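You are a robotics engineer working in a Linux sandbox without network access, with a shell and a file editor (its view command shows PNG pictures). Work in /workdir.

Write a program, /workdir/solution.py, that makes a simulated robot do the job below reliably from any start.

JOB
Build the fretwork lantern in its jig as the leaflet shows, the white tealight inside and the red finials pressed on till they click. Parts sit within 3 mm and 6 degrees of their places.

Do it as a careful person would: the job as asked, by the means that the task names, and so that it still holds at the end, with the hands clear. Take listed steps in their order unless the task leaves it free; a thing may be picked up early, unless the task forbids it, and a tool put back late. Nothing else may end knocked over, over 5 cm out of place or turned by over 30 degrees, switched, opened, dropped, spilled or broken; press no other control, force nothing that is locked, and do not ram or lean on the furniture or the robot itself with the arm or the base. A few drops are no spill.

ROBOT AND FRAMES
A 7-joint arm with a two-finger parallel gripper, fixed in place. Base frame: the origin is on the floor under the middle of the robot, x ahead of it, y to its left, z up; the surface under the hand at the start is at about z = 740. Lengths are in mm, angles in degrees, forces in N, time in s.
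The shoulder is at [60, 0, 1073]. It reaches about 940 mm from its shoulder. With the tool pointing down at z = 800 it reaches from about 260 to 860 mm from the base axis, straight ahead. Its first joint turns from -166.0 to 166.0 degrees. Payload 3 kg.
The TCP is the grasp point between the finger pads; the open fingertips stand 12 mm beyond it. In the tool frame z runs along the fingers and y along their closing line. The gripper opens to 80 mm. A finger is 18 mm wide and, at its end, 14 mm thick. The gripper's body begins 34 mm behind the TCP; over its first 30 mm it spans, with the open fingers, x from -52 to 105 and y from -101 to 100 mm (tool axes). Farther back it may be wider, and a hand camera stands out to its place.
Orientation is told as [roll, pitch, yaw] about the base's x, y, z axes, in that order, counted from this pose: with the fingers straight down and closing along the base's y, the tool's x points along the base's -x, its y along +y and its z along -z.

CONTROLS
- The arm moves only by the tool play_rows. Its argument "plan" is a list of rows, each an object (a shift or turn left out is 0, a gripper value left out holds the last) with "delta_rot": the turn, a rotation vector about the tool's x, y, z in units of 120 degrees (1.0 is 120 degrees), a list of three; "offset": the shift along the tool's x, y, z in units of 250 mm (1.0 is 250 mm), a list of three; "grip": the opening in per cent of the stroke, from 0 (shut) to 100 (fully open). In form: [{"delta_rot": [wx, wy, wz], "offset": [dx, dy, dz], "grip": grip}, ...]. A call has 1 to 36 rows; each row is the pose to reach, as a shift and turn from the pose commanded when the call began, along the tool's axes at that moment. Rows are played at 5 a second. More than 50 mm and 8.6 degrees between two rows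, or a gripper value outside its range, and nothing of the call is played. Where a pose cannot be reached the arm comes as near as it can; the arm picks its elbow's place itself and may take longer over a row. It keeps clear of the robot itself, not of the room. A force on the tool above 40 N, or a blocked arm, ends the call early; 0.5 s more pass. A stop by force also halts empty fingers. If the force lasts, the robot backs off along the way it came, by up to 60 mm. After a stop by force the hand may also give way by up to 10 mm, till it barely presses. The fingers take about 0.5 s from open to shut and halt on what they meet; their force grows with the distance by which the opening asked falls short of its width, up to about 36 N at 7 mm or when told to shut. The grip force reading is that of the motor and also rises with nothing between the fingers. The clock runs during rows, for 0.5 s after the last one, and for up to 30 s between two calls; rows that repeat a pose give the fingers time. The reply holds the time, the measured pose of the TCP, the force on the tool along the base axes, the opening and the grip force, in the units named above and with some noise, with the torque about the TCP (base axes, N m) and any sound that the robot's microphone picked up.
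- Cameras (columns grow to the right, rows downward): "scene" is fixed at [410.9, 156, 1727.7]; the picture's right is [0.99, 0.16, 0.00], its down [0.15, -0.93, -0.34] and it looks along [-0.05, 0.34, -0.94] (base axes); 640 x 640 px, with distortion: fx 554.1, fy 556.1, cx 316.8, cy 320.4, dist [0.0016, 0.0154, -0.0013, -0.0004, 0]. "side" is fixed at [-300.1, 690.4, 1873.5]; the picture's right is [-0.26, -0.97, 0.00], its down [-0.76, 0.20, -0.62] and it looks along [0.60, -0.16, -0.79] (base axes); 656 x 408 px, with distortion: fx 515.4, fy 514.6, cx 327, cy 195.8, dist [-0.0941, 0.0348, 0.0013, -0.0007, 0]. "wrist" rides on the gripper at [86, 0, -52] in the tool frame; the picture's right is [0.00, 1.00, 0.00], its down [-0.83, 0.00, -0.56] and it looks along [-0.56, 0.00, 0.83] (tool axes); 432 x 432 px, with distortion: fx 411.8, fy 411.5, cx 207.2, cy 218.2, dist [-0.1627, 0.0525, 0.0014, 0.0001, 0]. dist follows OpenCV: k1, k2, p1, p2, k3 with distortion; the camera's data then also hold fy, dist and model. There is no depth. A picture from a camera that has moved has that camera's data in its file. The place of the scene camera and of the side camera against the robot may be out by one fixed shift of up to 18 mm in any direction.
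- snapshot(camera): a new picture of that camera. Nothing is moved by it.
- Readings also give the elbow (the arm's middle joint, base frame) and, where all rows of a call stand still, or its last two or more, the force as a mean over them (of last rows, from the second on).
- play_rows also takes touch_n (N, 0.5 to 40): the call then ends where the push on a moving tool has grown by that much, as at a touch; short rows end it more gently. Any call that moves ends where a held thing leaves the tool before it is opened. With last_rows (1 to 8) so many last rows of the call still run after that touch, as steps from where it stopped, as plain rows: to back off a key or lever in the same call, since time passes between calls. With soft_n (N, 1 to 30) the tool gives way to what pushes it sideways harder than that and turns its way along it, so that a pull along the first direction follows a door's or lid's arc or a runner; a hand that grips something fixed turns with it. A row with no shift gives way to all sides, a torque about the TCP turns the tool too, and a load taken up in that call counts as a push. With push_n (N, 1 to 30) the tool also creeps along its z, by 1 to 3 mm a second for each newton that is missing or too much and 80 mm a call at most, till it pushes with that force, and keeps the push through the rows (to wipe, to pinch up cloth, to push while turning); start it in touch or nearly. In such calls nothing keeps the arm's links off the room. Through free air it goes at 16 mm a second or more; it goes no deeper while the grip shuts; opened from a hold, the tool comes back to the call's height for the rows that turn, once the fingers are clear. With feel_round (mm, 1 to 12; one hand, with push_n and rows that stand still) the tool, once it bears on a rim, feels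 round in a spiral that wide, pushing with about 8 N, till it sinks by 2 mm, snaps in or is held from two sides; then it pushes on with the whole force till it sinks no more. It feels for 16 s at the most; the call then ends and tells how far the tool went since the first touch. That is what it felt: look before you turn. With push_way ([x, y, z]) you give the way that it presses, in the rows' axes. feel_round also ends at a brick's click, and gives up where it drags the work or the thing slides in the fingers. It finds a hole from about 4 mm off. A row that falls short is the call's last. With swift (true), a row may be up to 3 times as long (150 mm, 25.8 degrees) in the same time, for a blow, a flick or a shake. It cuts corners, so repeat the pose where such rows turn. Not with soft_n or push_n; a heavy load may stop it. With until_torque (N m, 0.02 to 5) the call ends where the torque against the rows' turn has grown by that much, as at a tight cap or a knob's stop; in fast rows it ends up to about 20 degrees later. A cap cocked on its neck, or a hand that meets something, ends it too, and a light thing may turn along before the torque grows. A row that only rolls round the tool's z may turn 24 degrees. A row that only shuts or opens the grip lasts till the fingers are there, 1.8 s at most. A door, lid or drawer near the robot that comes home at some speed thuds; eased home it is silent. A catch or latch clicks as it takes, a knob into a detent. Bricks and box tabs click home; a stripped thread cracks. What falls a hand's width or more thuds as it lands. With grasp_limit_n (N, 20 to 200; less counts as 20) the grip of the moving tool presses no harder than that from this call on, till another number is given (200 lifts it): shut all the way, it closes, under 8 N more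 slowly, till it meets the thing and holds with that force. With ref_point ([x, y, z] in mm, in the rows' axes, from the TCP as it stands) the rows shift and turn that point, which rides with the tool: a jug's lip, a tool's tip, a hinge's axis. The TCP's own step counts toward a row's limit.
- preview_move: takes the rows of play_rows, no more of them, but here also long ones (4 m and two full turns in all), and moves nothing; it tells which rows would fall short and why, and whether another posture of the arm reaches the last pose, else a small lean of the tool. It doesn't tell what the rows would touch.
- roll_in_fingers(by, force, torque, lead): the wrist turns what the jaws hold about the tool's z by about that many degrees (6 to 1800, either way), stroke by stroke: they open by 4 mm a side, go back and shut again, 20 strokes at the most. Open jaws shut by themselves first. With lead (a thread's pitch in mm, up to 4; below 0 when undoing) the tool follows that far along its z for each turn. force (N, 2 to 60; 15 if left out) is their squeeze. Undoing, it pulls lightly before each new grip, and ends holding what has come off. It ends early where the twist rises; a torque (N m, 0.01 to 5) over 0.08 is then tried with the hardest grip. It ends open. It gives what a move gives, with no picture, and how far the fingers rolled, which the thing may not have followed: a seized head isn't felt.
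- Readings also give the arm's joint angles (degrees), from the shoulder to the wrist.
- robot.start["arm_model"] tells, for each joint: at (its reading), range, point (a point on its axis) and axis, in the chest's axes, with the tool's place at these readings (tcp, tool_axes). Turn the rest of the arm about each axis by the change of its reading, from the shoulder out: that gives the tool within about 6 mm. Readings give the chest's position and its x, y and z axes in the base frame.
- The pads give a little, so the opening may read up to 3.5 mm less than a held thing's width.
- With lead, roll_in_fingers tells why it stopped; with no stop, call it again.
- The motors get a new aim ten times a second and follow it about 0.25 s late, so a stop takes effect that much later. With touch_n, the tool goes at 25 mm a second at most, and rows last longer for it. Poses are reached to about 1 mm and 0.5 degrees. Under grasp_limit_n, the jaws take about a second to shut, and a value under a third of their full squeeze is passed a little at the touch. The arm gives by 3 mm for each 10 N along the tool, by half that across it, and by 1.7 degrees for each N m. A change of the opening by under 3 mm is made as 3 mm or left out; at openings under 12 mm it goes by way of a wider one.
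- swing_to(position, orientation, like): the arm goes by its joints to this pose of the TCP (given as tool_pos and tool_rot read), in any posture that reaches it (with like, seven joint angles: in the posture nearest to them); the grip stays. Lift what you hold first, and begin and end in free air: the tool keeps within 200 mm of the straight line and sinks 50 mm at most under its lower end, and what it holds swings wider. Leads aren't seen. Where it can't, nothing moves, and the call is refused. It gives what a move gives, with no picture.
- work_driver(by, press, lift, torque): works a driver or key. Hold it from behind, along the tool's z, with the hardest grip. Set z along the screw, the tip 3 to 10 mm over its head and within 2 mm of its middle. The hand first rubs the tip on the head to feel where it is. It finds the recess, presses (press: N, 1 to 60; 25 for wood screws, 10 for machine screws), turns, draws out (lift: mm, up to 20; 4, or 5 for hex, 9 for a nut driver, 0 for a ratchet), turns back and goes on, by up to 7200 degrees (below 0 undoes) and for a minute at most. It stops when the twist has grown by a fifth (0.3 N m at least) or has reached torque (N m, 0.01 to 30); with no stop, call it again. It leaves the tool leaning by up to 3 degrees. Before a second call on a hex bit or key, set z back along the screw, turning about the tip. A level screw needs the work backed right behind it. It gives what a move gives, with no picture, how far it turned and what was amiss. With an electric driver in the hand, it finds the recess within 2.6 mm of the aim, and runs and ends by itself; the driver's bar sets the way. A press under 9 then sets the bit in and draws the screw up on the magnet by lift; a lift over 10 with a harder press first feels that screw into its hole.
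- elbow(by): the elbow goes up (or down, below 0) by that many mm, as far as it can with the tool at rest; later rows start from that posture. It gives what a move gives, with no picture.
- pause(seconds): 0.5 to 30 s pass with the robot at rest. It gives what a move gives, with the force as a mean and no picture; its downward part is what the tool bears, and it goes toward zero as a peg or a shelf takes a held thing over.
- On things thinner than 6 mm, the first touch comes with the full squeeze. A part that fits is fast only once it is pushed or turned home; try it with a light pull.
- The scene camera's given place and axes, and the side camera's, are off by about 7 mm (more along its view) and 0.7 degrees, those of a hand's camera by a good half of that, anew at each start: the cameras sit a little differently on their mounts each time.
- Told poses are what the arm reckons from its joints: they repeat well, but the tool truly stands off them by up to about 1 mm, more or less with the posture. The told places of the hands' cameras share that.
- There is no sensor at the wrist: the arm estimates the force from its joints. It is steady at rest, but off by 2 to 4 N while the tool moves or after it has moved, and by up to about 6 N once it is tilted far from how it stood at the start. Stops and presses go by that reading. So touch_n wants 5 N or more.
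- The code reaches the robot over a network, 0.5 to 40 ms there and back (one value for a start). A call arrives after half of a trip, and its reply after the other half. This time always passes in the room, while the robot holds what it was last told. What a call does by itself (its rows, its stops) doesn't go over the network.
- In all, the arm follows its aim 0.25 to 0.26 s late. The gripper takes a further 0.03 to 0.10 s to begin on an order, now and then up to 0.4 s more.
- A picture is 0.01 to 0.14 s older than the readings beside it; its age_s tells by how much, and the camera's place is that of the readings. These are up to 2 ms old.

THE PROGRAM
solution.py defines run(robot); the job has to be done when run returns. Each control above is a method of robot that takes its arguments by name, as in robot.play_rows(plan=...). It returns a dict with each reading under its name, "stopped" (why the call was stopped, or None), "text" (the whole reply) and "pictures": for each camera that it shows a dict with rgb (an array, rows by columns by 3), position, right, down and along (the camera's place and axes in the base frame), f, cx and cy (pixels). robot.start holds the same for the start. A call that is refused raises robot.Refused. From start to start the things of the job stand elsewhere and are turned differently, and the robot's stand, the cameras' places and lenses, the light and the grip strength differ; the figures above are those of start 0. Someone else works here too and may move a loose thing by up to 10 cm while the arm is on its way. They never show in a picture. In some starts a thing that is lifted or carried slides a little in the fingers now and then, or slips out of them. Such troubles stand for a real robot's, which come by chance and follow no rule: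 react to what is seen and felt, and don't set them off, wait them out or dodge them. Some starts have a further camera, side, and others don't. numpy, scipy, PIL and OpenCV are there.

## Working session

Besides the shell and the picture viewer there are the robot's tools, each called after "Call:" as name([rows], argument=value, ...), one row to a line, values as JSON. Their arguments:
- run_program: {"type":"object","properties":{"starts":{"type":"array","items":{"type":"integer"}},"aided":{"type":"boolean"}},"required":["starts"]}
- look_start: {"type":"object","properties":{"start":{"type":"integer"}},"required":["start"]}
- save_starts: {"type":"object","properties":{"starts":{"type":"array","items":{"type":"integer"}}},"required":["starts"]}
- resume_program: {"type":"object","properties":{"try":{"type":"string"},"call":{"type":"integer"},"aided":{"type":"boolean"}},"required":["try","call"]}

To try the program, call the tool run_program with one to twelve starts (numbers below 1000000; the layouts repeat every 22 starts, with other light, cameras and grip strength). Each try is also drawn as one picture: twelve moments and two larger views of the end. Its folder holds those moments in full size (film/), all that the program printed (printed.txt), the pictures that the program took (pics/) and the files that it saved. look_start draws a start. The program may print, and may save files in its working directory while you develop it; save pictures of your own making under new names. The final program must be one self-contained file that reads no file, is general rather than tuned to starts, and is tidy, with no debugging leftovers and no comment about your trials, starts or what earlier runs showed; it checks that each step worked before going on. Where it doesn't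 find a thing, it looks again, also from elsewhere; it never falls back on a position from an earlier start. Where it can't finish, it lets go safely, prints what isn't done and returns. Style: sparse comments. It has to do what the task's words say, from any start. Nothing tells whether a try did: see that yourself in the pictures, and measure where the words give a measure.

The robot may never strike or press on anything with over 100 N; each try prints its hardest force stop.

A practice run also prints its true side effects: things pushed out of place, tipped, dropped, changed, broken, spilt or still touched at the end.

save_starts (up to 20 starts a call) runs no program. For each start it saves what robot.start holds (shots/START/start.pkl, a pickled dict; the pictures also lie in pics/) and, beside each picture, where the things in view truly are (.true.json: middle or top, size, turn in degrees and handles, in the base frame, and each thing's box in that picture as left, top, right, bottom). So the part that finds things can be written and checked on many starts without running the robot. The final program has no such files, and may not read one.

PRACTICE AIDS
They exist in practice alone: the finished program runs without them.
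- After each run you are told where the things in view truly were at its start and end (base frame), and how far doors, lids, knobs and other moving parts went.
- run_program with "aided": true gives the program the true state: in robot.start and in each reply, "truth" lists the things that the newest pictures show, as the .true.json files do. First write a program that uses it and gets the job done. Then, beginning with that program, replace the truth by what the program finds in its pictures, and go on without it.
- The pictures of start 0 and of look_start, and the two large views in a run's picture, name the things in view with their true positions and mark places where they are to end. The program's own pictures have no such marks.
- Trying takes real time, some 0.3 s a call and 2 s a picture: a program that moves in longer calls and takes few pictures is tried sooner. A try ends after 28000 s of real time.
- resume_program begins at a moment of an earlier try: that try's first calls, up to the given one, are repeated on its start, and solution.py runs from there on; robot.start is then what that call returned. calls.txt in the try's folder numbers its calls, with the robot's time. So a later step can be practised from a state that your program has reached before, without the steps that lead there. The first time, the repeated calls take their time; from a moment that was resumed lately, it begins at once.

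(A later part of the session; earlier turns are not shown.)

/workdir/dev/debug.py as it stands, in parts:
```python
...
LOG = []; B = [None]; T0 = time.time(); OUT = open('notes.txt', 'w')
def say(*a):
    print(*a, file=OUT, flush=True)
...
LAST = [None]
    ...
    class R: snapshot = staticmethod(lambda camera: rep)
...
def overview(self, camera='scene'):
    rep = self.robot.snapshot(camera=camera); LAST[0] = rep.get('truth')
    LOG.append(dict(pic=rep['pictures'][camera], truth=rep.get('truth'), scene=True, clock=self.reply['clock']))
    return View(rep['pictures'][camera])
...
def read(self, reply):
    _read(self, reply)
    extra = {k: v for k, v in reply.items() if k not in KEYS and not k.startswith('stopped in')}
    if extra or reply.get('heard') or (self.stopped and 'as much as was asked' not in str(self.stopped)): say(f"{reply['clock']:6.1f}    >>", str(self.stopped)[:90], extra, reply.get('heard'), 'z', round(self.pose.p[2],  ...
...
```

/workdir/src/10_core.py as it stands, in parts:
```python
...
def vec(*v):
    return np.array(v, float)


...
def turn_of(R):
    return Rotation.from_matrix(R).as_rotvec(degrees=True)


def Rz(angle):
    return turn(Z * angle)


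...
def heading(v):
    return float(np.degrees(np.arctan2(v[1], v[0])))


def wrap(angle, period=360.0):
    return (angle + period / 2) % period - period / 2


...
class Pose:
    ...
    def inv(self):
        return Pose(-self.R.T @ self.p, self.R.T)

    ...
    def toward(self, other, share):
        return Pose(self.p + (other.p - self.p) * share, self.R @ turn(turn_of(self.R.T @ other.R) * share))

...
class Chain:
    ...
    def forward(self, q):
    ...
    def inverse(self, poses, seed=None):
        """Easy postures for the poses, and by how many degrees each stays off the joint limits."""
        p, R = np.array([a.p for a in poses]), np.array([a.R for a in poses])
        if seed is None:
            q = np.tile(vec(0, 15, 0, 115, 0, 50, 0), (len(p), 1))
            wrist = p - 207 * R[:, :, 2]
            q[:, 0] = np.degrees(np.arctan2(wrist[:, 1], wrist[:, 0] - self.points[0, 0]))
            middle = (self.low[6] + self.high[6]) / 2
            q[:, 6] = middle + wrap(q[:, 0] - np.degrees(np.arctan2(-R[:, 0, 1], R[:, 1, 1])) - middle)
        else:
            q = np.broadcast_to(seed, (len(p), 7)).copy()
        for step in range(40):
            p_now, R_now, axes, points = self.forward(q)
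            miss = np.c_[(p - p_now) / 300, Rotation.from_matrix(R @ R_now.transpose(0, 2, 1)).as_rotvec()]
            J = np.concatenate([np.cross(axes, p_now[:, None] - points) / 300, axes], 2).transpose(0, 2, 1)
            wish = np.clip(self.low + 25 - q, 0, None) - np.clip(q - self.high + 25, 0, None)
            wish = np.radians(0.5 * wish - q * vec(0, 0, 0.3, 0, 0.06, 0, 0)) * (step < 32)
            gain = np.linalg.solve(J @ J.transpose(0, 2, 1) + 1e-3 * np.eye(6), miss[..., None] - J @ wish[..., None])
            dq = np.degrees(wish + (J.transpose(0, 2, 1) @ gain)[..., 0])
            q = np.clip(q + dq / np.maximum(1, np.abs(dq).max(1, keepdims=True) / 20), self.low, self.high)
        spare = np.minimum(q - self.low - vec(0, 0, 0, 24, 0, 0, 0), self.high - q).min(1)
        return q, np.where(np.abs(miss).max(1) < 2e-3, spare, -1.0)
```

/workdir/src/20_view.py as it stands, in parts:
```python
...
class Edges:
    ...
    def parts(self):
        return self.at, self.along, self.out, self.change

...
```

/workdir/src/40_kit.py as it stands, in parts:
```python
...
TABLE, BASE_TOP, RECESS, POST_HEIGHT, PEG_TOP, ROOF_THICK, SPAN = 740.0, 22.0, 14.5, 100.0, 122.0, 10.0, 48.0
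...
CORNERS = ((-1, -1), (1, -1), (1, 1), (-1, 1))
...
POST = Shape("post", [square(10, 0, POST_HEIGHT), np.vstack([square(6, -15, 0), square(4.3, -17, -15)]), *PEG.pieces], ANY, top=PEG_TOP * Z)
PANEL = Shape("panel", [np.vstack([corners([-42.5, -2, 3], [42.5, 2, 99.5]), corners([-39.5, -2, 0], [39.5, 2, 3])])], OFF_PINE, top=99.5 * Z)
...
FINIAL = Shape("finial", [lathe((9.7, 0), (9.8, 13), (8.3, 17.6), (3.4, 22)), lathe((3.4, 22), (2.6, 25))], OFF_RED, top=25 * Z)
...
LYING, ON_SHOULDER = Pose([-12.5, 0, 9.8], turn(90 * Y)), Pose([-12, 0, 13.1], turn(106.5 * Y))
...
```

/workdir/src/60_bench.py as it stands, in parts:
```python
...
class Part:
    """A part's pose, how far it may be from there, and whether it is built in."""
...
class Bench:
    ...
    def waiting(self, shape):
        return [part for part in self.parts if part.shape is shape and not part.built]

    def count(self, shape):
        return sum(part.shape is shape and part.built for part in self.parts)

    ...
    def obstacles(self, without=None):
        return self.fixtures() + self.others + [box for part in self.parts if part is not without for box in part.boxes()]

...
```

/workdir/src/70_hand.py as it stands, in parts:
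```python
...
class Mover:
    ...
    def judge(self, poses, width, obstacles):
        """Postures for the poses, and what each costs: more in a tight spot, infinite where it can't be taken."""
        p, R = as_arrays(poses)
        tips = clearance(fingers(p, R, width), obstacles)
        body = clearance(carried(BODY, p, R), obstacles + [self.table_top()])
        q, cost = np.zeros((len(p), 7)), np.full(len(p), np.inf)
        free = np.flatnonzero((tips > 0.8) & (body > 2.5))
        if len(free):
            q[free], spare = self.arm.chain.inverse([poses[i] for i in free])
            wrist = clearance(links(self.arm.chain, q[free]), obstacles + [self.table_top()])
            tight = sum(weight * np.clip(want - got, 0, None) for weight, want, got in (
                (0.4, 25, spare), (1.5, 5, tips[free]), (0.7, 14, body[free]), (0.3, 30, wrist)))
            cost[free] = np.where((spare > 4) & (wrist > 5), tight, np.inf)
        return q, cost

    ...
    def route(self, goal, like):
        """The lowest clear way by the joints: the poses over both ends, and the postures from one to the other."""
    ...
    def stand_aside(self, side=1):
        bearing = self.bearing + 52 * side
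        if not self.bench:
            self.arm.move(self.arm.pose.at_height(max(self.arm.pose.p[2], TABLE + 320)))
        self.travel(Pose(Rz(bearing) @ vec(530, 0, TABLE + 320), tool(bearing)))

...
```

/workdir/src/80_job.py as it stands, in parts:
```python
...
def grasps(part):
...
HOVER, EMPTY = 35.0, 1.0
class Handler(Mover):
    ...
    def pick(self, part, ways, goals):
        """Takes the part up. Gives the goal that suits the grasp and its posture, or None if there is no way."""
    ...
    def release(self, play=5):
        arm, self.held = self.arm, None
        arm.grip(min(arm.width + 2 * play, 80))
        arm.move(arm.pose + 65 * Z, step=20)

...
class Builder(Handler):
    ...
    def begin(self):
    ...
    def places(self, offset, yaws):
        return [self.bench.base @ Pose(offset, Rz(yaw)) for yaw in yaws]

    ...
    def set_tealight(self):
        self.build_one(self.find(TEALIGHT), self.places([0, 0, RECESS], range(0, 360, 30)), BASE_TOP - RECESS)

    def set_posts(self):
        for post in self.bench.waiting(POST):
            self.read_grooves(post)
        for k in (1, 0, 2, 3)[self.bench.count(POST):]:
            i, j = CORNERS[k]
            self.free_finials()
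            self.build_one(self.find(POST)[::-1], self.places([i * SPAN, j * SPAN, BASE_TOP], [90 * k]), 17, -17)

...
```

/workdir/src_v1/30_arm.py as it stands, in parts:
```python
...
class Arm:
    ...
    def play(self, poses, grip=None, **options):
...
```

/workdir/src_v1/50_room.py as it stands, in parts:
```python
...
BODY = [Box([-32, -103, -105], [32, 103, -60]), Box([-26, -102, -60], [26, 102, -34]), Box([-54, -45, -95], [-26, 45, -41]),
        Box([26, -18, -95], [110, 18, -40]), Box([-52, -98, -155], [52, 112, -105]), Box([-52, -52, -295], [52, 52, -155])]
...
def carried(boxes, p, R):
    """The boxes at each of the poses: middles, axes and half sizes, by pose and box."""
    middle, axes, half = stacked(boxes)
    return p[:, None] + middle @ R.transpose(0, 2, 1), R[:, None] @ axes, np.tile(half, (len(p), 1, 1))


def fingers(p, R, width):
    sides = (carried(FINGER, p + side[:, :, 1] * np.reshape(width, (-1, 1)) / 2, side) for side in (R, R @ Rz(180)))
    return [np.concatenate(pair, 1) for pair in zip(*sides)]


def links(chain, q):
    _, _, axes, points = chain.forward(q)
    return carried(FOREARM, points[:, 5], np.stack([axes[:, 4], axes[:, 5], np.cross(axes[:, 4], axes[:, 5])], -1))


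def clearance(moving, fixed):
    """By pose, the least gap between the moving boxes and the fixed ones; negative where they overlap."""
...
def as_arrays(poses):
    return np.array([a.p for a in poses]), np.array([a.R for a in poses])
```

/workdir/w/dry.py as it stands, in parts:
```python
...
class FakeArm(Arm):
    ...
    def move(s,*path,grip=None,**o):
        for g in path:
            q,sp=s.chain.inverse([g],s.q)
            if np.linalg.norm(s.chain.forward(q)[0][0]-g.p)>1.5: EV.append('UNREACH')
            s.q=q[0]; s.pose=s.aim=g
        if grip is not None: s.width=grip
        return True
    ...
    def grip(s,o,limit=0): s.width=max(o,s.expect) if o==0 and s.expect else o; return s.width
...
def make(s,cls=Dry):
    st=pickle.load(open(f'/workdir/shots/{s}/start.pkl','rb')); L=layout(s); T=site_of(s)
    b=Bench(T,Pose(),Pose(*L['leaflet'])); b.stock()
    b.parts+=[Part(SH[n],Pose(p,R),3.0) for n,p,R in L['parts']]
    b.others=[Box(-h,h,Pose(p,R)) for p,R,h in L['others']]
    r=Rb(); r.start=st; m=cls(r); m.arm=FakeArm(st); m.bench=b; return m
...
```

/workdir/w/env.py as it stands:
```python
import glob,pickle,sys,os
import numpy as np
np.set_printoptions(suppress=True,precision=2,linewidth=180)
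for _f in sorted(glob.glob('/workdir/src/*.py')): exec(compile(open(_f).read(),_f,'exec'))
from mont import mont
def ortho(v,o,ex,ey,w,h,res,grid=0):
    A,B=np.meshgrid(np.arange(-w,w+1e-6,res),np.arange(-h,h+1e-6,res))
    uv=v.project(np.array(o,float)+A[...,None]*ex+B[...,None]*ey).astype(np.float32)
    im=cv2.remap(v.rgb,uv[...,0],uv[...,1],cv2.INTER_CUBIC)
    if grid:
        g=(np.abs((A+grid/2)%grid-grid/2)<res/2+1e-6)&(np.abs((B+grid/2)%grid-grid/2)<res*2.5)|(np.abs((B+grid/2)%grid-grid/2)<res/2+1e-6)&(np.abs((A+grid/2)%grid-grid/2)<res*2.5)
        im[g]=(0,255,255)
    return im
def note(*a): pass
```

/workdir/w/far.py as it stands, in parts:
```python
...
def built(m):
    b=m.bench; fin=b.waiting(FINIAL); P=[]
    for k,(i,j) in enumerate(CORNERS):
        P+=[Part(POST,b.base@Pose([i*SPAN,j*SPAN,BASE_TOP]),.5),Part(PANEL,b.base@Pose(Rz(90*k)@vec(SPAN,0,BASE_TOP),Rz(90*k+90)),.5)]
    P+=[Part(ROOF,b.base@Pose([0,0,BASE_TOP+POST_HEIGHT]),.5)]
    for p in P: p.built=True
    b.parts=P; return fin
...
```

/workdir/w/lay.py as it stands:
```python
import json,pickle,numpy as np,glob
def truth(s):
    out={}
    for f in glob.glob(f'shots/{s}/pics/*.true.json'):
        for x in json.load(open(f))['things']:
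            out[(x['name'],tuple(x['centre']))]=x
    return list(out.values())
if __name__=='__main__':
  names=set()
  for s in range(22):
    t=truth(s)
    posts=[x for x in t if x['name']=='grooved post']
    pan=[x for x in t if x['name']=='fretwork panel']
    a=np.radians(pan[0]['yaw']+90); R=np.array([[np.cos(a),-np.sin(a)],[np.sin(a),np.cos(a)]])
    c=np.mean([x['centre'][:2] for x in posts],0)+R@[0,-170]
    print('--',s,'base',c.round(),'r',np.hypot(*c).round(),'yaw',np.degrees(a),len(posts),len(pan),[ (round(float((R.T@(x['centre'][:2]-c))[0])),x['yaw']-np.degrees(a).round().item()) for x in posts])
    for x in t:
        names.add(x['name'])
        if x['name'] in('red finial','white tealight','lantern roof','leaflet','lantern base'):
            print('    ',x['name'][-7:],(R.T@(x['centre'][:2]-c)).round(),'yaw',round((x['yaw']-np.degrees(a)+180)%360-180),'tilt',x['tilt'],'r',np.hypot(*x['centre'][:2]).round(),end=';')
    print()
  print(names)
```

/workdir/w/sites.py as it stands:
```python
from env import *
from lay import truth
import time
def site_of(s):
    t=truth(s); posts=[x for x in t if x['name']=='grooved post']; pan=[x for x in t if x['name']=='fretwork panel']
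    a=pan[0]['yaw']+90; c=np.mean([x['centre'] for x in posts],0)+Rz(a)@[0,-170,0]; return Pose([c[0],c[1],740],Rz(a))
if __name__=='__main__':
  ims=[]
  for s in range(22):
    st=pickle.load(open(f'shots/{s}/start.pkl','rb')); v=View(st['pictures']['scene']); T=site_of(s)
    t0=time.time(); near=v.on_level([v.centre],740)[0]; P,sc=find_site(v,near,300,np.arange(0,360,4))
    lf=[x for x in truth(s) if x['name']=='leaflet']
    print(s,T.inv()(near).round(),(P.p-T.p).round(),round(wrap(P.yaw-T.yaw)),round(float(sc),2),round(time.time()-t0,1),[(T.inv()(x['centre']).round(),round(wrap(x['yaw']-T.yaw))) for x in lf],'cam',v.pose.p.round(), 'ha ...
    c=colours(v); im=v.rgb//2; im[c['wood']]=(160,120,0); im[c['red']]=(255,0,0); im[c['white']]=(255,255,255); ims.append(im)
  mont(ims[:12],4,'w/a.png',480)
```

```bash
cd /workdir && (python3 w/dry.py "[21,18]" > /tmp/d1.txt 2>&1 & python3 w/dry.py "[20,21]" > /tmp/d2.txt 2>&1; wait); cat /tmp/d1.txt /tmp/d2.txt | cut -c1-220; grep -c "not where it was" runs/01[1-5]*/notes.txt | grep -v ":0"; cat > w/t1.py <<'EOF'
from far import *
for s in range(22):
    m=make(s); built(m); b=m.bench; row=[]
    for i,j in CORNERS:
        part=Part(FINIAL,b.site@Pose([-170,-100,0])@LYING,1); goals=m.places([i*SPAN,j*SPAN,132],range(0,360,15)); r=[]
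        for g in grasps(part):
            c=m.judge([p@part.pose.inv()@g.centred+g.drop*Z for p in goals],30,b.obstacles())[1]; r.append(f"{np.isfinite(c).sum()}/{c.min():.0f}")
        row.append(' '.join(r))
    print(s,b.site.p[:2].round(),round(b.site.yaw),b.leaflet.p[:2].round(),' | '.join(row))
EOF
python3 w/t1.py
```

```text
21 14 3 12 [12:(-57,-236) c2] [12:(-140,-242) c0] [12:(-140,-242) c0] [12:(-140,-242) c0] TROUBLE no finial can be reached 9
18 14 1 14 [12:(58,-366) c0] [13:(130,-398) c5] 10
20 14 2 14 [3:(103,-98) c11] [12:(-125,-33) c4] [13:(-184,11) c0] 11
21 14 3 12 [12:(-57,-236) c2] [12:(-140,-242) c0] [12:(-140,-242) c0] [12:(-140,-242) c0] TROUBLE no finial can be reached 9
runs/011_start14/notes.txt:1
runs/015_start15/notes.txt:1
runs/015_start9/notes.txt:6
0 [477. 534.] 45 [173.  27.] 8/5 11/5 7/4 6/3 | 5/5 5/5 4/4 3/3 | 2/15 3/12 0/inf 0/inf | 2/7 6/6 1/8 0/inf
1 [665.  40.] 0 [154. -56.] 8/5 8/5 7/4 7/3 | 7/5 7/5 5/4 4/3 | 1/7 2/6 1/16 0/inf | 3/7 3/6 2/8 0/inf
2 [ 665. -110.] 0 [181. 115.] 9/5 9/5 8/4 7/3 | 5/5 6/5 4/4 2/3 | 0/inf 1/10 0/inf 0/inf | 3/5 3/5 2/5 1/9
3 [665.  90.] 0 [168.  33.] 8/5 8/5 7/4 6/3 | 7/5 7/5 5/4 4/3 | 1/7 2/6 1/14 0/inf | 2/7 2/6 2/8 0/inf
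4 [548. 463.] 45 [148.  78.] 10/5 12/5 6/4 6/3 | 5/5 5/5 3/4 2/3 | 0/inf 3/12 0/inf 0/inf | 2/7 5/6 1/8 0/inf
5 [715. -10.] 0 [169.  58.] 8/5 11/5 7/4 7/3 | 5/5 5/5 4/4 2/3 | 0/inf 2/13 0/inf 0/inf | 2/7 4/6 1/8 0/inf
6 [665.  40.] 0 [177.  87.] 8/5 8/5 7/4 7/3 | 7/5 7/5 5/4 4/3 | 1/7 2/6 1/16 0/inf | 3/7 3/6 2/8 0/inf
7 [665. -60.] 0 [180.   0.] 9/5 9/5 8/4 7/3 | 6/5 6/5 4/4 3/3 | 1/12 1/7 0/inf 0/inf | 3/7 3/6 2/8 1/12
8 [665.  40.] 0 [187.  54.] 8/5 8/5 7/4 7/3 | 7/5 7/5 5/4 4/3 | 1/7 2/6 1/16 0/inf | 3/7 3/6 2/8 0/inf
9 [665. -60.] 0 [186. -33.] 9/5 9/5 8/4 7/3 | 6/5 6/5 4/4 3/3 | 1/12 1/7 0/inf 0/inf | 3/7 3/6 2/8 1/12
10 [665. -60.] 0 [183. -20.] 9/5 9/5 8/4 7/3 | 6/5 6/5 4/4 3/3 | 1/12 1/7 0/inf 0/inf | 3/7 3/6 2/8 1/12
11 [665. 140.] 0 [173.   3.] 8/5 8/5 7/4 6/3 | 7/5 8/5 6/4 4/3 | 1/7 1/6 1/14 0/inf | 3/7 4/6 2/8 0/inf
12 [665. -10.] 0 [164.  52.] 9/5 9/5 8/4 7/3 | 6/5 7/5 5/4 3/3 | 1/9 1/6 0/inf 0/inf | 3/7 3/6 2/8 0/inf
13 [665.  40.] 0 [178.  50.] 8/5 8/5 7/4 7/3 | 7/5 7/5 5/4 4/3 | 1/7 2/6 1/16 0/inf | 3/7 3/6 2/8 0/inf
14 [665. -10.] 0 [169. 135.] 9/5 9/5 8/4 7/3 | 6/5 7/5 5/4 3/3 | 1/9 1/6 0/inf 0/inf | 3/7 3/6 2/8 0/inf
15 [665. -10.] 0 [179.  -0.] 9/5 9/5 8/4 7/3 | 6/5 7/5 5/4 3/3 | 1/9 1/6 0/inf 0/inf | 3/7 3/6 2/8 0/inf
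16 [665.  90.] 0 [191.  -4.] 8/5 8/5 7/4 6/3 | 7/5 7/5 5/4 4/3 | 1/7 2/6 1/14 0/inf | 2/7 2/6 2/8 0/inf
17 [665.  40.] 0 [179.  -2.] 8/5 8/5 7/4 7/3 | 7/5 7/5 5/4 4/3 | 1/7 2/6 1/16 0/inf | 3/7 3/6 2/8 0/inf
18 [665. -60.] 0 [188. -17.] 9/5 9/5 8/4 7/3 | 6/5 6/5 4/4 3/3 | 1/12 1/7 0/inf 0/inf | 3/7 3/6 2/8 1/12
19 [477. 534.] 45 [184.  32.] 8/5 11/5 7/4 6/3 | 5/5 5/5 4/4 3/3 | 2/15 3/12 0/inf 0/inf | 2/7 6/6 1/8 0/inf
20 [548. 463.] 45 [161.  37.] 10/5 12/5 6/4 6/3 | 5/5 5/5 3/4 2/3 | 0/inf 3/12 0/inf 0/inf | 2/7 5/6 1/8 0/inf
21 [ 428. -513.] -45 [161.  82.] 9/5 11/5 8/4 7/3 | 5/5 5/5 4/4 2/3 | 0/inf 0/inf 0/inf 0/inf | 3/5 3/6 2/5 1/10
```

```bash
cd /workdir && cat > w/t1.py <<'EOF'
from far import *
for s in (21,2):
    m=make(s); built(m); b=m.bench; ch=m.arm.chain
    part=Part(FINIAL,b.site@Pose([-170,-100,0])@LYING,1); goals=m.places([SPAN,SPAN,132],range(0,360,15)); g=grasps(part)[1]
    P=[p@part.pose.inv()@g.centred+g.drop*Z for p in goals]; p,R=as_arrays(P); ob=b.obstacles()
    tips=clearance(fingers(p,R,30),ob); body=clearance(carried(BODY,p,R),ob); q,sp=ch.inverse(P); wr=clearance(links(ch,q),ob)
    rng=np.random.default_rng(0)
    for k in range(24):
        if body[k]<2.5: continue
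        seeds=rng.uniform(ch.low+20,ch.high-20,(60,7)); seeds[:,:4]=q[k,:4]; Q,S=ch.inverse([P[k]]*60,seeds); W=clearance(links(ch,Q),ob); i=np.argmax(S*(W>5))
        print(s,'lean to',round(heading(b.site.R.T@-R[k][:,2])),round(tips[k],1),round(body[k]),q[k].round(),round(sp[k]),round(wr[k]),'|',Q[i].round(),round(S[i]),round(W[i]))
EOF
python3 w/t1.py
```

```text
21 lean to -45 1.7 12 [ -62.   71.   12.   34.   14.  113. -143.] -1 40 | [ -62.   71.   12.   34.   14.  113. -143.] -1 40
21 lean to -30 1.7 10 [ -59.   69.    9.   37.    8.  116. -156.] -1 40 | [ -59.   69.   10.   37.    7.  116. -155.] -1 40
21 lean to -15 1.7 21 [ -54.   68.    4.   37.    3.  119. -170.] -1 40 | [ -51.   91.  164.   18. -164.  148.  119.] -1 40
21 lean to 0 1.7 30 [ -48.   68.   -2.   37.   -1.  119. -185.] -1 40 | [ -26.   94.  -62.   37. -164.  179.  -75.] -1 2
21 lean to 15 1.7 32 [ -43.   68.   -5.   37.   -8.  118. -198.] -1 40 | [ -44.   81.   -9.   14.   -5.  128. -201.] -1 40
21 lean to 30 1.7 33 [ -41.   69.   -4.   36.  -18.  114. -209.] -1 40 | [ -41.   69.   -3.   36.  -18.  114. -209.] -1 40
21 lean to 45 1.7 33 [ -47.   64.   16.   46.  -41.  108. -209.] -1 40 | [ -47.   64.   16.   46.  -41.  108. -209.] -1 40
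21 lean to 60 1.7 33 [-17.  58. -36.  69.  -8.  84. 119.] -1 40 | [ -53.   55.   24.   66.  -51.   97. -209.] -1 40
21 lean to 75 1.7 35 [-18.  48. -28.  83. -23.  70. 119.] -1 40 | [-46.  99. -23.   6. -25. 137.  96.] -1 -23
21 lean to 90 1.7 38 [-22.  41. -21.  95. -37.  58. 119.] -1 40 | [-17.  42. -27.  95. -33.  57. 117.] 2 40
21 lean to 105 1.7 21 [-25.  35. -18. 104. -50.  46. 117.] 2 40 | [ -8.  40. -38. 105. -34.  40. 109.] 10 40
21 lean to 120 1.7 10 [-30.  31. -16. 110. -64.  35. 116.] 3 40 | [  6.  47. -55. 115. -18.  18.  89.] 30 40
21 lean to 135 1.7 12 [-37.  29. -11. 113. -81.  25. 117.] 2 40 | [  4.  45. -55. 120. -26.   3.  83.] 36 40
2 lean to -45 1.7 12 [ -15.   64.    3.   45.   21.  109. -147.] 15 40 | [ -15.   64.    4.   45.   20.  109. -147.] 15 40
2 lean to -30 1.7 10 [ -14.   68.    7.   38.    9.  116. -157.] -1 40 | [ -13.   80.    8.   15.    9.  126. -155.] -1 40
2 lean to -15 1.7 21 [  -9.   67.    4.   38.    3.  119. -171.] -1 40 | [  -9.   99.  164.   32. -164.  153.  119.] -1 40
2 lean to 0 1.7 38 [  -3.   67.   -2.   38.   -2.  119. -185.] -1 40 | [  -4.   67.   -1.   38.   -2.  119. -185.] -1 40
2 lean to 15 1.7 35 [   1.   68.   -4.   38.  -10.  117. -198.] -1 40 | [   0.   79.   -5.   17.   -9.  127. -200.] -1 40
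2 lean to 30 1.7 33 [   0.   69.    5.   35.  -25.  116. -209.] 0 40 | [   0.   69.    5.   35.  -26.  116. -209.] 0 40
2 lean to 45 1.7 33 [  -4.   58.   15.   59.  -39.  103. -209.] -1 40 | [  -4.   58.   15.   59.  -39.  103. -209.] -1 40
2 lean to 60 1.7 33 [ 31.  55. -38.  77.  -7.  81. 119.] -1 40 | [ -0.  99. -23.   6. -20. 138. 111.] -1 -5
2 lean to 75 1.7 35 [ 29.  46. -30.  89. -23.  68. 119.] -1 40 | [ -14.   45.   27.   86.  -59.   85. -209.] -1 40
2 lean to 90 1.7 38 [ 25.  38. -24. 100. -38.  56. 119.] -1 40 | [ 30.  40. -30. 100. -33.  54. 118.] 1 40
2 lean to 105 1.7 21 [ 20.  32. -18. 108. -52.  45. 119.] -1 40 | [ 43.  40. -44. 110. -31.  36. 107.] 12 40
2 lean to 120 1.7 10 [ 14.  29. -14. 113. -68.  35. 119.] 0 40 | [ 56.  49. -59. 119.  -8.  15.  82.] 37 40
2 lean to 135 1.7 12 [  4.  27.  -9. 116. -86.  25. 119.] -1 40 | [ 52.  45. -58. 124. -22.   0.  80.] 33 40
```

```bash
cd /workdir && cat > w/sub.py <<'EOF'
def sub(f,a,b):
    f='/workdir/src/'+f if '/' not in f else f
    s=open(f).read(); assert s.count(a)==1,(f,s.count(a),a); open(f,'w').write(s.replace(a,b))
def between(f,a,b,new):
    f='/workdir/src/'+f if '/' not in f else f
    s=open(f).read(); i=s.index(a); j=s.index(b,i) if b else len(s); open(f,'w').write(s[:i]+new+s[j:])
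EOF
cd w && python3 - <<'EOF'
from sub import *
sub('10_core.py',"wish = np.radians(0.5 * wish - q * vec(0, 0, 0.3, 0, 0.06, 0, 0)) * (step < 32)","wish = np.radians(wish - np.clip(q * vec(0, 0, 0.3, 0, 0.06, 0, 0), -4, 4)) * (step < 32)")
EOF
cd .. && cat > w/t1.py <<'EOF'
from far import *
for s in (0,1,2,4,5,7,11,19,20,21):
    m=make(s); built(m); b=m.bench; row=[]
    for i,j in CORNERS:
        goals=m.places([i*SPAN,j*SPAN,132],range(0,360,15)); r=[]
        for L,k in ((LYING,0),(LYING,1),(LYING,3),(ON_SHOULDER,1)):
            part=Part(FINIAL,b.site@Pose([-170,-100,0])@L,1); g=grasps(part)[k]
            q,c=m.judge([p@part.pose.inv()@g.centred+g.drop*Z for p in goals],30,b.obstacles()); r.append(f"{np.isfinite(c).sum()}/{c.min():.0f}({q[c.argmin(),2]:.0f})")
        row.append(' '.join(r))
    print(s,' | '.join(row))
EOF
python3 w/t1.py
```

```text
0 10/5(2) 12/5(5) 6/3(2) 7/6(2) | 5/5(8) 5/5(7) 3/3(9) 4/6(8) | 4/7(-50) 4/7(-39) 2/10(-45) 3/12(-50) | 8/5(-63) 12/5(-58) 6/3(-70) 7/6(-69)
1 8/5(1) 8/5(1) 7/3(1) 7/6(1) | 7/5(6) 7/5(6) 4/3(7) 5/6(7) | 6/6(-61) 7/6(-55) 3/7(-68) 4/10(-68) | 8/5(-69) 8/5(-67) 4/4(-72) 6/6(-71)
2 9/5(1) 11/5(2) 7/3(1) 8/6(1) | 6/5(6) 7/5(6) 2/3(7) 4/6(7) | 6/5(-60) 7/6(-55) 4/5(-69) 4/8(-69) | 8/5(-0) 8/5(-0) 4/4(-72) 6/7(-71)
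4 10/5(4) 13/5(6) 6/3(3) 6/6(3) | 5/5(7) 5/5(7) 2/3(8) 3/6(8) | 5/6(-53) 5/6(-41) 2/7(-61) 3/10(-61) | 9/5(-66) 12/5(-61) 4/3(-71) 5/6(-70)
5 9/5(3) 11/5(4) 7/3(2) 7/6(2) | 5/5(7) 5/5(7) 2/3(8) 4/6(8) | 5/6(-55) 5/6(-46) 3/7(-64) 4/10(-64) | 8/5(-66) 11/5(-64) 4/3(-71) 5/6(-70)
7 10/5(1) 10/5(1) 7/3(1) 8/6(1) | 6/5(6) 7/5(6) 3/3(7) 4/6(6) | 7/6(-61) 7/6(-56) 4/5(-69) 4/8(-69) | 7/5(-70) 7/5(-68) 4/3(-72) 6/6(-72)
11 8/5(-0) 8/5(-0) 6/3(1) 7/6(1) | 7/5(6) 8/5(6) 4/3(7) 5/6(7) | 6/7(-61) 6/6(4) 2/9(-63) 3/12(-64) | 7/5(-68) 9/5(-65) 5/4(-72) 6/7(-71)
19 10/5(2) 12/5(5) 6/3(2) 7/6(2) | 5/5(8) 5/5(7) 3/3(9) 4/6(8) | 4/7(-50) 4/7(-39) 2/10(-45) 3/12(-50) | 8/5(-63) 12/5(-58) 6/3(-70) 7/6(-69)
20 10/5(4) 13/5(6) 6/3(3) 6/6(3) | 5/5(7) 5/5(7) 2/3(8) 3/6(8) | 5/6(-53) 5/6(-41) 2/7(-61) 3/10(-61) | 9/5(-66) 12/5(-61) 4/3(-71) 5/6(-69)
21 9/5(2) 11/5(3) 7/3(2) 8/6(1) | 5/5(6) 5/5(6) 2/3(7) 3/6(7) | 6/5(-59) 6/6(-53) 4/5(-68) 4/8(-68) | 8/5(0) 9/5(-66) 4/3(-72) 6/6(-71)
```

```bash
cd /workdir/w && python3 - <<'EOF'
from sub import *
sub('70_hand.py',"cost[free] = np.where((spare > 4) & (wrist > 5), tight, np.inf)","cost[free] = np.where((spare > 4) & (wrist > 5), tight + 0.05 * np.abs(q[free, 2]), np.inf)")
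EOF
cd .. && cat > dev/drop.py <<'EOF'
RNG = [None]
def drop_in_transit(b, goal, like, u):
    arm = b.arm; (first, last), postures = b.route(goal, like)
    P = [arm.pose.toward(first, t) for t in np.linspace(0, 1, 7)[1:]]
    q = np.linspace(postures[1], postures[-2], max(14, int(np.abs(postures[1] - postures[-2]).max() / 7)))
    P += [Pose(p, R) for p, R in zip(*arm.chain.forward(q)[:2])][1:] + [last.toward(goal, t) for t in np.linspace(0, 1, 4)[1:]] + [goal] * 2
    k = int(u * (len(P) - 2)); P = P[:k + 2]; w = arm.width
    while len(P) > 30:
        arm.play(P[:20]); P = P[20:]; k -= 20
    back = arm.aim.inv()
    rows = [{"offset": (d.p / 250).tolist(), "delta_rot": (turn_of(d.R) / 120).tolist()} for d in (back @ p for p in P)]
    for r in rows[k:]: r['grip'] = (w + 8) / 0.8
    arm.read(arm.robot.play_rows(plan=rows)); arm.aim = arm.pose
    say('DROP', b.held.shape.name, round(u, 2), 'at', b.bench.site.inv()(arm.pose.p))
    arm.grip(0)
EOF
cat > dev/e8.py <<'EOF'
def _run(robot):
    b = Builder(robot); b.begin(); arm = b.arm; bench = b.bench; rng = np.random.default_rng(int(abs(robot.start['tool_pos'][0] * 10)))
    b.set_tealight()
    kind = POST if int(abs(robot.start['tool_pos'][1] * 10)) % 5 < 2 else PANEL
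    if kind is PANEL: b.set_posts()
    for n in range(4):
        if kind is POST:
            k = (1, 0, 2, 3)[n]; i, j = CORNERS[k]; goals, depth = b.places([i * SPAN, j * SPAN, BASE_TOP], [90 * rng.integers(4)]), 17
        else:
            yaw = (-90, 0, 180, 90)[n]; goals, depth = b.places(Rz(yaw) @ vec(SPAN, 0, BASE_TOP), [yaw + 90, yaw - 90]), 100
        part = bench.waiting(kind)[-1]
        try: goal, q = b.pick(part, grasps, goals)
        except Mishap as e: say('MISHAP', e); b.release(); bench.parts.remove(part); continue
        drop_in_transit(b, goal @ b.hold.inv() + (depth + HOVER) * Z, q, (n + rng.uniform()) / 4)
        b.held = None; bench.parts.remove(part); arm.move(arm.pose + 30 * Z); b.stand_aside(); arm.overview(); LOG[-1]['fell'] = kind.name
        for t in LAST[0]:
            if kind.name in t['name']: say('   ', bench.site.inv()(t['centre']).round(), t['tilt'], round(wrap(t['yaw'] - bench.site.yaw)))
EOF
./mk dev/drop.py dev/e8.py
```

```text
1375 solution.py
```

Call:
run_program(starts=[1,3,4,5,12,16,18,21], aided=true)

```text
start 1: the program ran to its end; ended at 161 s after 131 calls; force stops 0; side effects: ln finial1 on the floor; picture: runs/017_start1/film.png
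truly, at the start (base frame, mm): white tealight middle [808.0, -306.0, 748.0], turned 159.0 degrees; lantern roof middle [690.0, -169.0, 755.0], turned -110.0 degrees; grooved post middle [581.0, 210.0, 815.0], turned -90.0 degrees; fretwork panel middle [581.0, 330.0, 794.0], turned -90.0 degrees; grooved post middle [637.0, 210.0, 815.0], turned 0.0 degrees; fretwork panel middle [637.0, 330.0, 794.0], turned -90.0 degrees; grooved post middle [693.0, 210.0, 815.0], turned 0.0 degrees; fretwork panel middle [693.0, 330.0, 794.0], turned -90.0 degrees; grooved post middle [749.0, 210.0, 815.0], turned -90.0 degrees; fretwork panel middle [749.0, 330.0, 794.0], turned -90.0 degrees; red finial middle [524.0, 137.0, 750.0], turned -105.0 degrees; red finial middle [475.0, 81.0, 750.0], turned 159.0 degrees; red finial middle [442.0, -27.0, 750.0], turned 1.0 degrees; red finial middle [527.0, -159.0, 750.0], turned 42.0 degrees; lantern base middle [665.0, 40.0, 751.0], turned -90.0 degrees
truly, at the end (base frame, mm): white tealight middle [665.0, 40.0, 763.0], turned 164.0 degrees; lantern roof middle [690.0, -169.0, 755.0], turned -110.0 degrees; grooved post middle [423.0, 98.0, 750.0], turned -113.0 degrees; fretwork panel middle [581.0, 330.0, 794.0], turned -90.0 degrees; grooved post middle [631.0, 215.0, 816.0], turned 0.0 degrees; fretwork panel middle [637.0, 330.0, 794.0], turned -90.0 degrees; grooved post middle [660.0, 186.0, 803.0], turned 41.0 degrees; fretwork panel middle [693.0, 330.0, 794.0], turned -90.0 degrees; grooved post middle [749.0, 210.0, 815.0], turned -91.0 degrees; fretwork panel middle [749.0, 330.0, 794.0], turned -90.0 degrees; red finial middle [527.0, 137.0, 750.0], turned 1.0 degrees; red finial middle [199.0, -201.0, 10.0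], turned 37.0 degrees; red finial middle [442.0, -27.0, 750.0], turned 1.0 degrees; red finial middle [527.0, -159.0, 750.0], turned 42.0 degrees
clock 160.7 real 89

start 3: the program ran to its end; ended at 318 s after 262 calls; force stops 0; side effects: none; picture: runs/017_start3/film.png
truly, at the start (base frame, mm): white tealight middle [867.0, -153.0, 748.0], turned -66.0 degrees; lantern roof middle [678.0, -155.0, 755.0], turned -176.0 degrees; grooved post middle [581.0, 260.0, 815.0], turned -90.0 degrees; fretwork panel middle [581.0, 380.0, 794.0], turned -90.0 degrees; grooved post middle [637.0, 260.0, 815.0], turned 0.0 degrees; fretwork panel middle [637.0, 380.0, 794.0], turned -90.0 degrees; grooved post middle [693.0, 260.0, 815.0], turned 0.0 degrees; fretwork panel middle [693.0, 380.0, 794.0], turned -90.0 degrees; grooved post middle [749.0, 260.0, 815.0], turned -90.0 degrees; fretwork panel middle [749.0, 380.0, 794.0], turned -90.0 degrees; red finial middle [787.0, -227.0, 750.0], turned 71.0 degrees; red finial middle [522.0, 11.0, 750.0], turned -43.0 degrees; red finial middle [837.0, -256.0, 750.0], turned -172.0 degrees; red finial middle [645.0, -11.0, 750.0], turned -148.0 degrees; lantern base middle [665.0, 90.0, 751.0], turned -90.0 degrees
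truly, at the end (base frame, mm): white tealight middle [665.0, 90.0, 763.0], turned -60.0 degrees; lantern roof middle [678.0, -155.0, 755.0], turned -176.0 degrees; grooved post middle [617.0, 139.0, 814.0], turned -90.0 degrees; fretwork panel middle [665.0, 139.0, 812.0], turned 180.0 degrees; grooved post middle [713.0, 138.0, 814.0], turned 180.0 degrees; fretwork panel middle [644.0, 210.0, 797.0], turned -90.0 degrees; grooved post middle [616.0, 43.0, 814.0], turned 0.0 degrees; fretwork panel middle [691.0, 381.0, 794.0], turned -90.0 degrees; grooved post middle [713.0, 42.0, 814.0], turned 90.0 degrees; fretwork panel middle [723.0, 381.0, 803.0], turned -90.0 degrees; red finial middle [787.0, -227.0, 750.0], turned 71.0 degrees; red finial middle [522.0, 11.0, 750.0], turned -43.0 degrees; red finial middle [837.0, -256.0, 750.0], turned -172.0 degrees; red finial middle [524.0, -70.0, 750.0], turned -41.0 degrees
clock 317.8 real 187

start 4: the program ran to its end; ended at 136 s after 117 calls; force stops 0; side effects: none; picture: runs/017_start4/film.png
truly, at the start (base frame, mm): white tealight middle [769.0, 214.0, 748.0], turned -75.0 degrees; lantern roof middle [495.0, 238.0, 755.0], turned 104.0 degrees; grooved post middle [368.0, 524.0, 815.0], turned -45.0 degrees; fretwork panel middle [284.0, 609.0, 794.0], turned -45.0 degrees; grooved post middle [408.0, 564.0, 815.0], turned 45.0 degrees; fretwork panel middle [323.0, 648.0, 794.0], turned -45.0 degrees; grooved post middle [448.0, 603.0, 815.0], turned 45.0 degrees; fretwork panel middle [363.0, 688.0, 794.0], turned -45.0 degrees; grooved post middle [487.0, 643.0, 815.0], turned -45.0 degrees; fretwork panel middle [402.0, 728.0, 794.0], turned -45.0 degrees; red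 finial middle [671.0, 306.0, 750.0], turned -50.0 degrees; red finial middle [536.0, 619.0, 750.0], turned -150.0 degrees; red finial middle [713.0, 434.0, 750.0], turned -147.0 degrees; red finial middle [844.0, 280.0, 750.0], turned -110.0 degrees; lantern base middle [548.0, 463.0, 751.0], turned -45.0 degrees; leaflet middle [665.0, 690.0, 873.0], turned -44.0 degrees
truly, at the end (base frame, mm): white tealight middle [549.0, 463.0, 763.0], turned -49.0 degrees; lantern roof middle [495.0, 238.0, 755.0], turned 104.0 degrees; grooved post middle [368.0, 524.0, 815.0], turned -45.0 degrees; fretwork panel middle [284.0, 609.0, 794.0], turned -45.0 degrees; grooved post middle [408.0, 564.0, 815.0], turned 45.0 degrees; fretwork panel middle [323.0, 648.0, 794.0], turned -45.0 degrees; grooved post middle [448.0, 603.0, 815.0], turned 45.0 degrees; fretwork panel middle [363.0, 688.0, 794.0], turned -45.0 degrees; grooved post middle [617.0, 463.0, 814.0], turned 135.0 degrees; fretwork panel middle [402.0, 728.0, 794.0], turned -45.0 degrees; red finial middle [671.0, 306.0, 750.0], turned -50.0 degrees; red finial middle [536.0, 619.0, 750.0], turned -150.0 degrees; red finial middle [713.0, 434.0, 750.0], turned -147.0 degrees; red finial middle [844.0, 280.0, 750.0], turned -110.0 degrees; lantern base middle [549.0, 463.0, 751.0], turned -45.0 degrees; leaflet middle [665.0, 690.0, 873.0], turned -44.0 degrees

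    if any(self.build_in(part, *place) for part in parts):
       ~~~^^^^^^^^^^^^^^^^^^^^^^^^^^^^^^^^^^^^^^^^^^^^^^^
  File "solution.py", line 1180, in <genexpr>
    if any(self.build_in(part, *place) for part in parts):
           ~~~~~~~~~~~~~^^^^^^^^^^^^^^
  File "solution.py", line 1118, in build_in
    plan = self.pick(part, grasps, goals)
  File "solution.py", line 1019, in pick
    self.feel_hold()
    ~~~~~~~~~~~~~~^^
  File "solution.py", line 1024, in feel_hold
    raise Mishap(f"the {self.held.shape.name} slipped in the fingers")
<run_path>.Mishap: the post slipped in the fingers

clock 136.2 real 84

start 5: the program ran to its end; ended at 166 s after 137 calls; force stops 0; side effects: ln post0 is still touched; picture: runs/017_start5/film.png
truly, at the start (base frame, mm): white tealight middle [699.0, -334.0, 748.0], turned -98.0 degrees; lantern roof middle [512.0, 23.0, 755.0], turned 29.0 degrees; grooved post middle [631.0, 160.0, 815.0], turned -90.0 degrees; fretwork panel middle [631.0, 280.0, 794.0], turned -90.0 degrees; grooved post middle [687.0, 160.0, 815.0], turned 0.0 degrees; fretwork panel middle [687.0, 280.0, 794.0], turned -90.0 degrees; grooved post middle [743.0, 160.0, 815.0], turned 0.0 degrees; fretwork panel middle [743.0, 280.0, 794.0], turned -90.0 degrees; grooved post middle [799.0, 160.0, 815.0], turned -90.0 degrees; fretwork panel middle [799.0, 280.0, 794.0], turned -90.0 degrees; red finial middle [804.0, -240.0, 750.0], turned 24.0 degrees; red finial middle [822.0, 102.0, 750.0], turned 177.0 degrees; red finial middle [690.0, -111.0, 750.0], turned -10.0 degrees; red finial middle [889.0, -279.0, 750.0], turned -57.0 degrees
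truly, at the end (base frame, mm): white tealight middle [715.0, -10.0, 763.0], turned -60.0 degrees; lantern roof middle [512.0, 23.0, 755.0], turned 29.0 degrees; grooved post middle [329.0, 411.0, 984.0], turned -40.0 degrees; fretwork panel middle [631.0, 280.0, 794.0], turned -90.0 degrees; grooved post middle [832.0, 82.0, 750.0], turned 41.0 degrees; fretwork panel middle [687.0, 280.0, 794.0], turned -90.0 degrees; grooved post middle [743.0, 160.0, 815.0], turned 1.0 degrees; fretwork panel middle [743.0, 280.0, 794.0], turned -90.0 degrees; grooved post middle [799.0, 160.0, 815.0], turned -90.0 degrees; fretwork panel middle [799.0, 280.0, 794.0], turned -90.0 degrees; red finial middle [804.0, -240.0, 750.0], turned 24.0 degrees; red finial middle [871.0, 145.0, 750.0], turned 127.0 degrees; red finial middle [690.0, -111.0, 750.0], turned -10.0 degrees; red finial middle [889.0, -279.0, 750.0], turned -57.0 degrees
clock 165.7 real 93

start 12: the program ran to its end; ended at 167 s after 135 calls; force stops 0; side effects: ln post0 is still touched; picture: runs/017_start12/film.png
truly, at the start (base frame, mm): white tealight middle [636.0, -343.0, 748.0], turned 43.0 degrees; lantern roof middle [489.0, -129.0, 755.0], turned 29.0 degrees; grooved post middle [581.0, 160.0, 815.0], turned -90.0 degrees; fretwork panel middle [581.0, 280.0, 794.0], turned -90.0 degrees; grooved post middle [637.0, 160.0, 815.0], turned 0.0 degrees; fretwork panel middle [637.0, 280.0, 794.0], turned -90.0 degrees; grooved post middle [693.0, 160.0, 815.0], turned 0.0 degrees; fretwork panel middle [693.0, 280.0, 794.0], turned -90.0 degrees; grooved post middle [749.0, 160.0, 815.0], turned -90.0 degrees; fretwork panel middle [749.0, 280.0, 794.0], turned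 -90.0 degrees; red finial middle [542.0, 31.0, 750.0], turned -147.0 degrees; red finial middle [753.0, -123.0, 750.0], turned 35.0 degrees; red finial middle [761.0, -239.0, 750.0], turned 140.0 degrees; red finial middle [897.0, -275.0, 750.0], turned -90.0 degrees
truly, at the end (base frame, mm): white tealight middle [664.0, -10.0, 763.0], turned 63.0 degrees; lantern roof middle [489.0, -129.0, 755.0], turned 29.0 degrees; grooved post middle [354.0, 404.0, 985.0], turned -55.0 degrees; fretwork panel middle [581.0, 280.0, 794.0], turned -90.0 degrees; grooved post middle [785.0, 74.0, 750.0], turned 44.0 degrees; fretwork panel middle [637.0, 280.0, 794.0], turned -90.0 degrees; grooved post middle [683.0, 39.0, 776.0], turned 177.0 degrees; fretwork panel middle [693.0, 280.0, 794.0], turned -90.0 degrees; grooved post middle [749.0, 160.0, 815.0], turned -90.0 degrees; fretwork panel middle [749.0, 280.0, 794.0], turned -90.0 degrees; red finial middle [542.0, 31.0, 750.0], turned -147.0 degrees; red finial middle [753.0, -123.0, 750.0], turned 35.0 degrees; red finial middle [761.0, -239.0, 750.0], turned 140.0 degrees; red finial middle [897.0, -275.0, 750.0], turned -90.0 degrees
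clock 166.8 real 102

start 16: the program ran to its end; ended at 309 s after 265 calls; force stops 0; side effects: none; picture: runs/017_start16/film.png
truly, at the start (base frame, mm): white tealight middle [536.0, 8.0, 748.0], turned 157.0 degrees; lantern roof middle [573.0, -121.0, 755.0], turned 22.0 degrees; grooved post middle [581.0, 260.0, 815.0], turned -90.0 degrees; fretwork panel middle [581.0, 380.0, 794.0], turned -90.0 degrees; grooved post middle [637.0, 260.0, 815.0], turned 0.0 degrees; fretwork panel middle [637.0, 380.0, 794.0], turned -90.0 degrees; grooved post middle [693.0, 260.0, 815.0], turned 0.0 degrees; fretwork panel middle [693.0, 380.0, 794.0], turned -90.0 degrees; grooved post middle [749.0, 260.0, 815.0], turned -90.0 degrees; fretwork panel middle [749.0, 380.0, 794.0], turned -90.0 degrees; red finial middle [778.0, -240.0, 750.0], turned 73.0 degrees; red finial middle [802.0, 80.0, 750.0], turned 168.0 degrees; red finial middle [692.0, -38.0, 750.0], turned 135.0 degrees; red finial middle [739.0, -37.0, 750.0], turned 123.0 degrees
truly, at the end (base frame, mm): white tealight middle [665.0, 90.0, 763.0], turned 159.0 degrees; lantern roof middle [573.0, -121.0, 755.0], turned 22.0 degrees; grooved post middle [617.0, 138.0, 814.0], turned -90.0 degrees; fretwork panel middle [688.0, 204.0, 766.0], turned -138.0 degrees; grooved post middle [713.0, 137.0, 814.0], turned -180.0 degrees; fretwork panel middle [666.0, 43.0, 783.0], turned 179.0 degrees; grooved post middle [617.0, 42.0, 814.0], turned -1.0 degrees; fretwork panel middle [758.0, 222.0, 759.0], turned -174.0 degrees; grooved post middle [716.0, 42.0, 815.0], turned 90.0 degrees; fretwork panel middle [749.0, 403.0, 801.0], turned -90.0 degrees; red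 finial middle [778.0, -240.0, 750.0], turned 73.0 degrees; red finial middle [523.0, 53.0, 750.0], turned 135.0 degrees; red finial middle [692.0, -38.0, 750.0], turned 135.0 degrees; red finial middle [739.0, -37.0, 750.0], turned 123.0 degrees
clock 308.6 real 193

start 18: the program ran to its end; ended at 159 s after 127 calls; force stops 0; side effects: ln post2 on the floor; picture: runs/017_start18/film.png
truly, at the start (base frame, mm): white tealight middle [798.0, -177.0, 748.0], turned 65.0 degrees; lantern roof middle [412.0, -223.0, 755.0], turned -176.0 degrees; grooved post middle [581.0, 110.0, 815.0], turned -90.0 degrees; fretwork panel middle [581.0, 230.0, 794.0], turned -90.0 degrees; grooved post middle [637.0, 110.0, 815.0], turned 0.0 degrees; fretwork panel middle [637.0, 230.0, 794.0], turned -90.0 degrees; grooved post middle [693.0, 110.0, 815.0], turned 0.0 degrees; fretwork panel middle [693.0, 230.0, 794.0], turned -90.0 degrees; grooved post middle [749.0, 110.0, 815.0], turned -90.0 degrees; fretwork panel middle [749.0, 230.0, 794.0], turned -90.0 degrees; red finial middle [797.0, -455.0, 750.0], turned -17.0 degrees; red finial middle [648.0, -353.0, 750.0], turned -58.0 degrees; red finial middle [636.0, -222.0, 750.0], turned -108.0 degrees; red finial middle [723.0, -424.0, 750.0], turned -146.0 degrees
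truly, at the end (base frame, mm): white tealight middle [664.0, -61.0, 763.0], turned 68.0 degrees; lantern roof middle [412.0, -223.0, 755.0], turned -176.0 degrees; grooved post middle [617.0, -13.0, 814.0], turned 90.0 degrees; fretwork panel middle [581.0, 231.0, 794.0], turned -90.0 degrees; grooved post middle [637.0, 110.0, 815.0], turned 0.0 degrees; fretwork panel middle [637.0, 230.0, 794.0], turned -90.0 degrees; grooved post middle [685.0, 1190.0, 10.0], turned -32.0 degrees; fretwork panel middle [693.0, 230.0, 794.0], turned -90.0 degrees; grooved post middle [749.0, 110.0, 815.0], turned -90.0 degrees; fretwork panel middle [749.0, 230.0, 794.0], turned -90.0 degrees; red finial middle [797.0, -455.0, 750.0], turned -17.0 degrees; red finial middle [648.0, -353.0, 750.0], turned -58.0 degrees; red finial middle [636.0, -222.0, 750.0], turned -108.0 degrees; red finial middle [723.0, -424.0, 750.0], turned -146.0 degrees
clock 158.5 real 93

start 21: the program ran to its end; ended at 166 s after 137 calls; force stops 0; side effects: none; picture: runs/017_start21/film.png
truly, at the start (base frame, mm): white tealight middle [284.0, -530.0, 748.0], turned 150.0 degrees; lantern roof middle [332.0, -683.0, 755.0], turned -124.0 degrees; grooved post middle [489.0, -333.0, 815.0], turned -135.0 degrees; fretwork panel middle [573.0, -248.0, 794.0], turned -135.0 degrees; grooved post middle [528.0, -373.0, 815.0], turned -45.0 degrees; fretwork panel middle [613.0, -288.0, 794.0], turned -135.0 degrees; grooved post middle [568.0, -412.0, 815.0], turned -45.0 degrees; fretwork panel middle [653.0, -327.0, 794.0], turned -135.0 degrees; grooved post middle [607.0, -452.0, 815.0], turned -135.0 degrees; fretwork panel middle [692.0, -367.0, 794.0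], turned -135.0 degrees; red finial middle [133.0, -769.0, 750.0], turned 18.0 degrees; red finial middle [222.0, -638.0, 750.0], turned 12.0 degrees; red finial middle [182.0, -524.0, 750.0], turned 138.0 degrees; red finial middle [250.0, -811.0, 750.0], turned 56.0 degrees; lantern base middle [428.0, -513.0, 751.0], turned -135.0 degrees; leaflet middle [662.0, -637.0, 873.0], turned -138.0 degrees
truly, at the end (base frame, mm): white tealight middle [428.0, -512.0, 763.0], turned 155.0 degrees; lantern roof middle [332.0, -683.0, 755.0], turned -124.0 degrees; grooved post middle [428.0, -444.0, 814.0], turned -135.0 degrees; fretwork panel middle [573.0, -248.0, 794.0], turned -135.0 degrees; grooved post middle [509.0, -491.0, 770.0], turned -78.0 degrees; fretwork panel middle [613.0, -288.0, 794.0], turned -135.0 degrees; grooved post middle [496.0, -458.0, 765.0], turned -135.0 degrees; fretwork panel middle [653.0, -327.0, 794.0], turned -135.0 degrees; grooved post middle [607.0, -452.0, 815.0], turned -135.0 degrees; fretwork panel middle [692.0, -367.0, 794.0], turned -135.0 degrees; red finial middle [133.0, -769.0, 750.0], turned 18.0 degrees; red finial middle [222.0, -638.0, 750.0], turned 12.0 degrees; red finial middle [182.0, -524.0, 750.0], turned 138.0 degrees; red finial middle [250.0, -811.0, 750.0], turned 56.0 degrees
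clock 165.6 real 94
```

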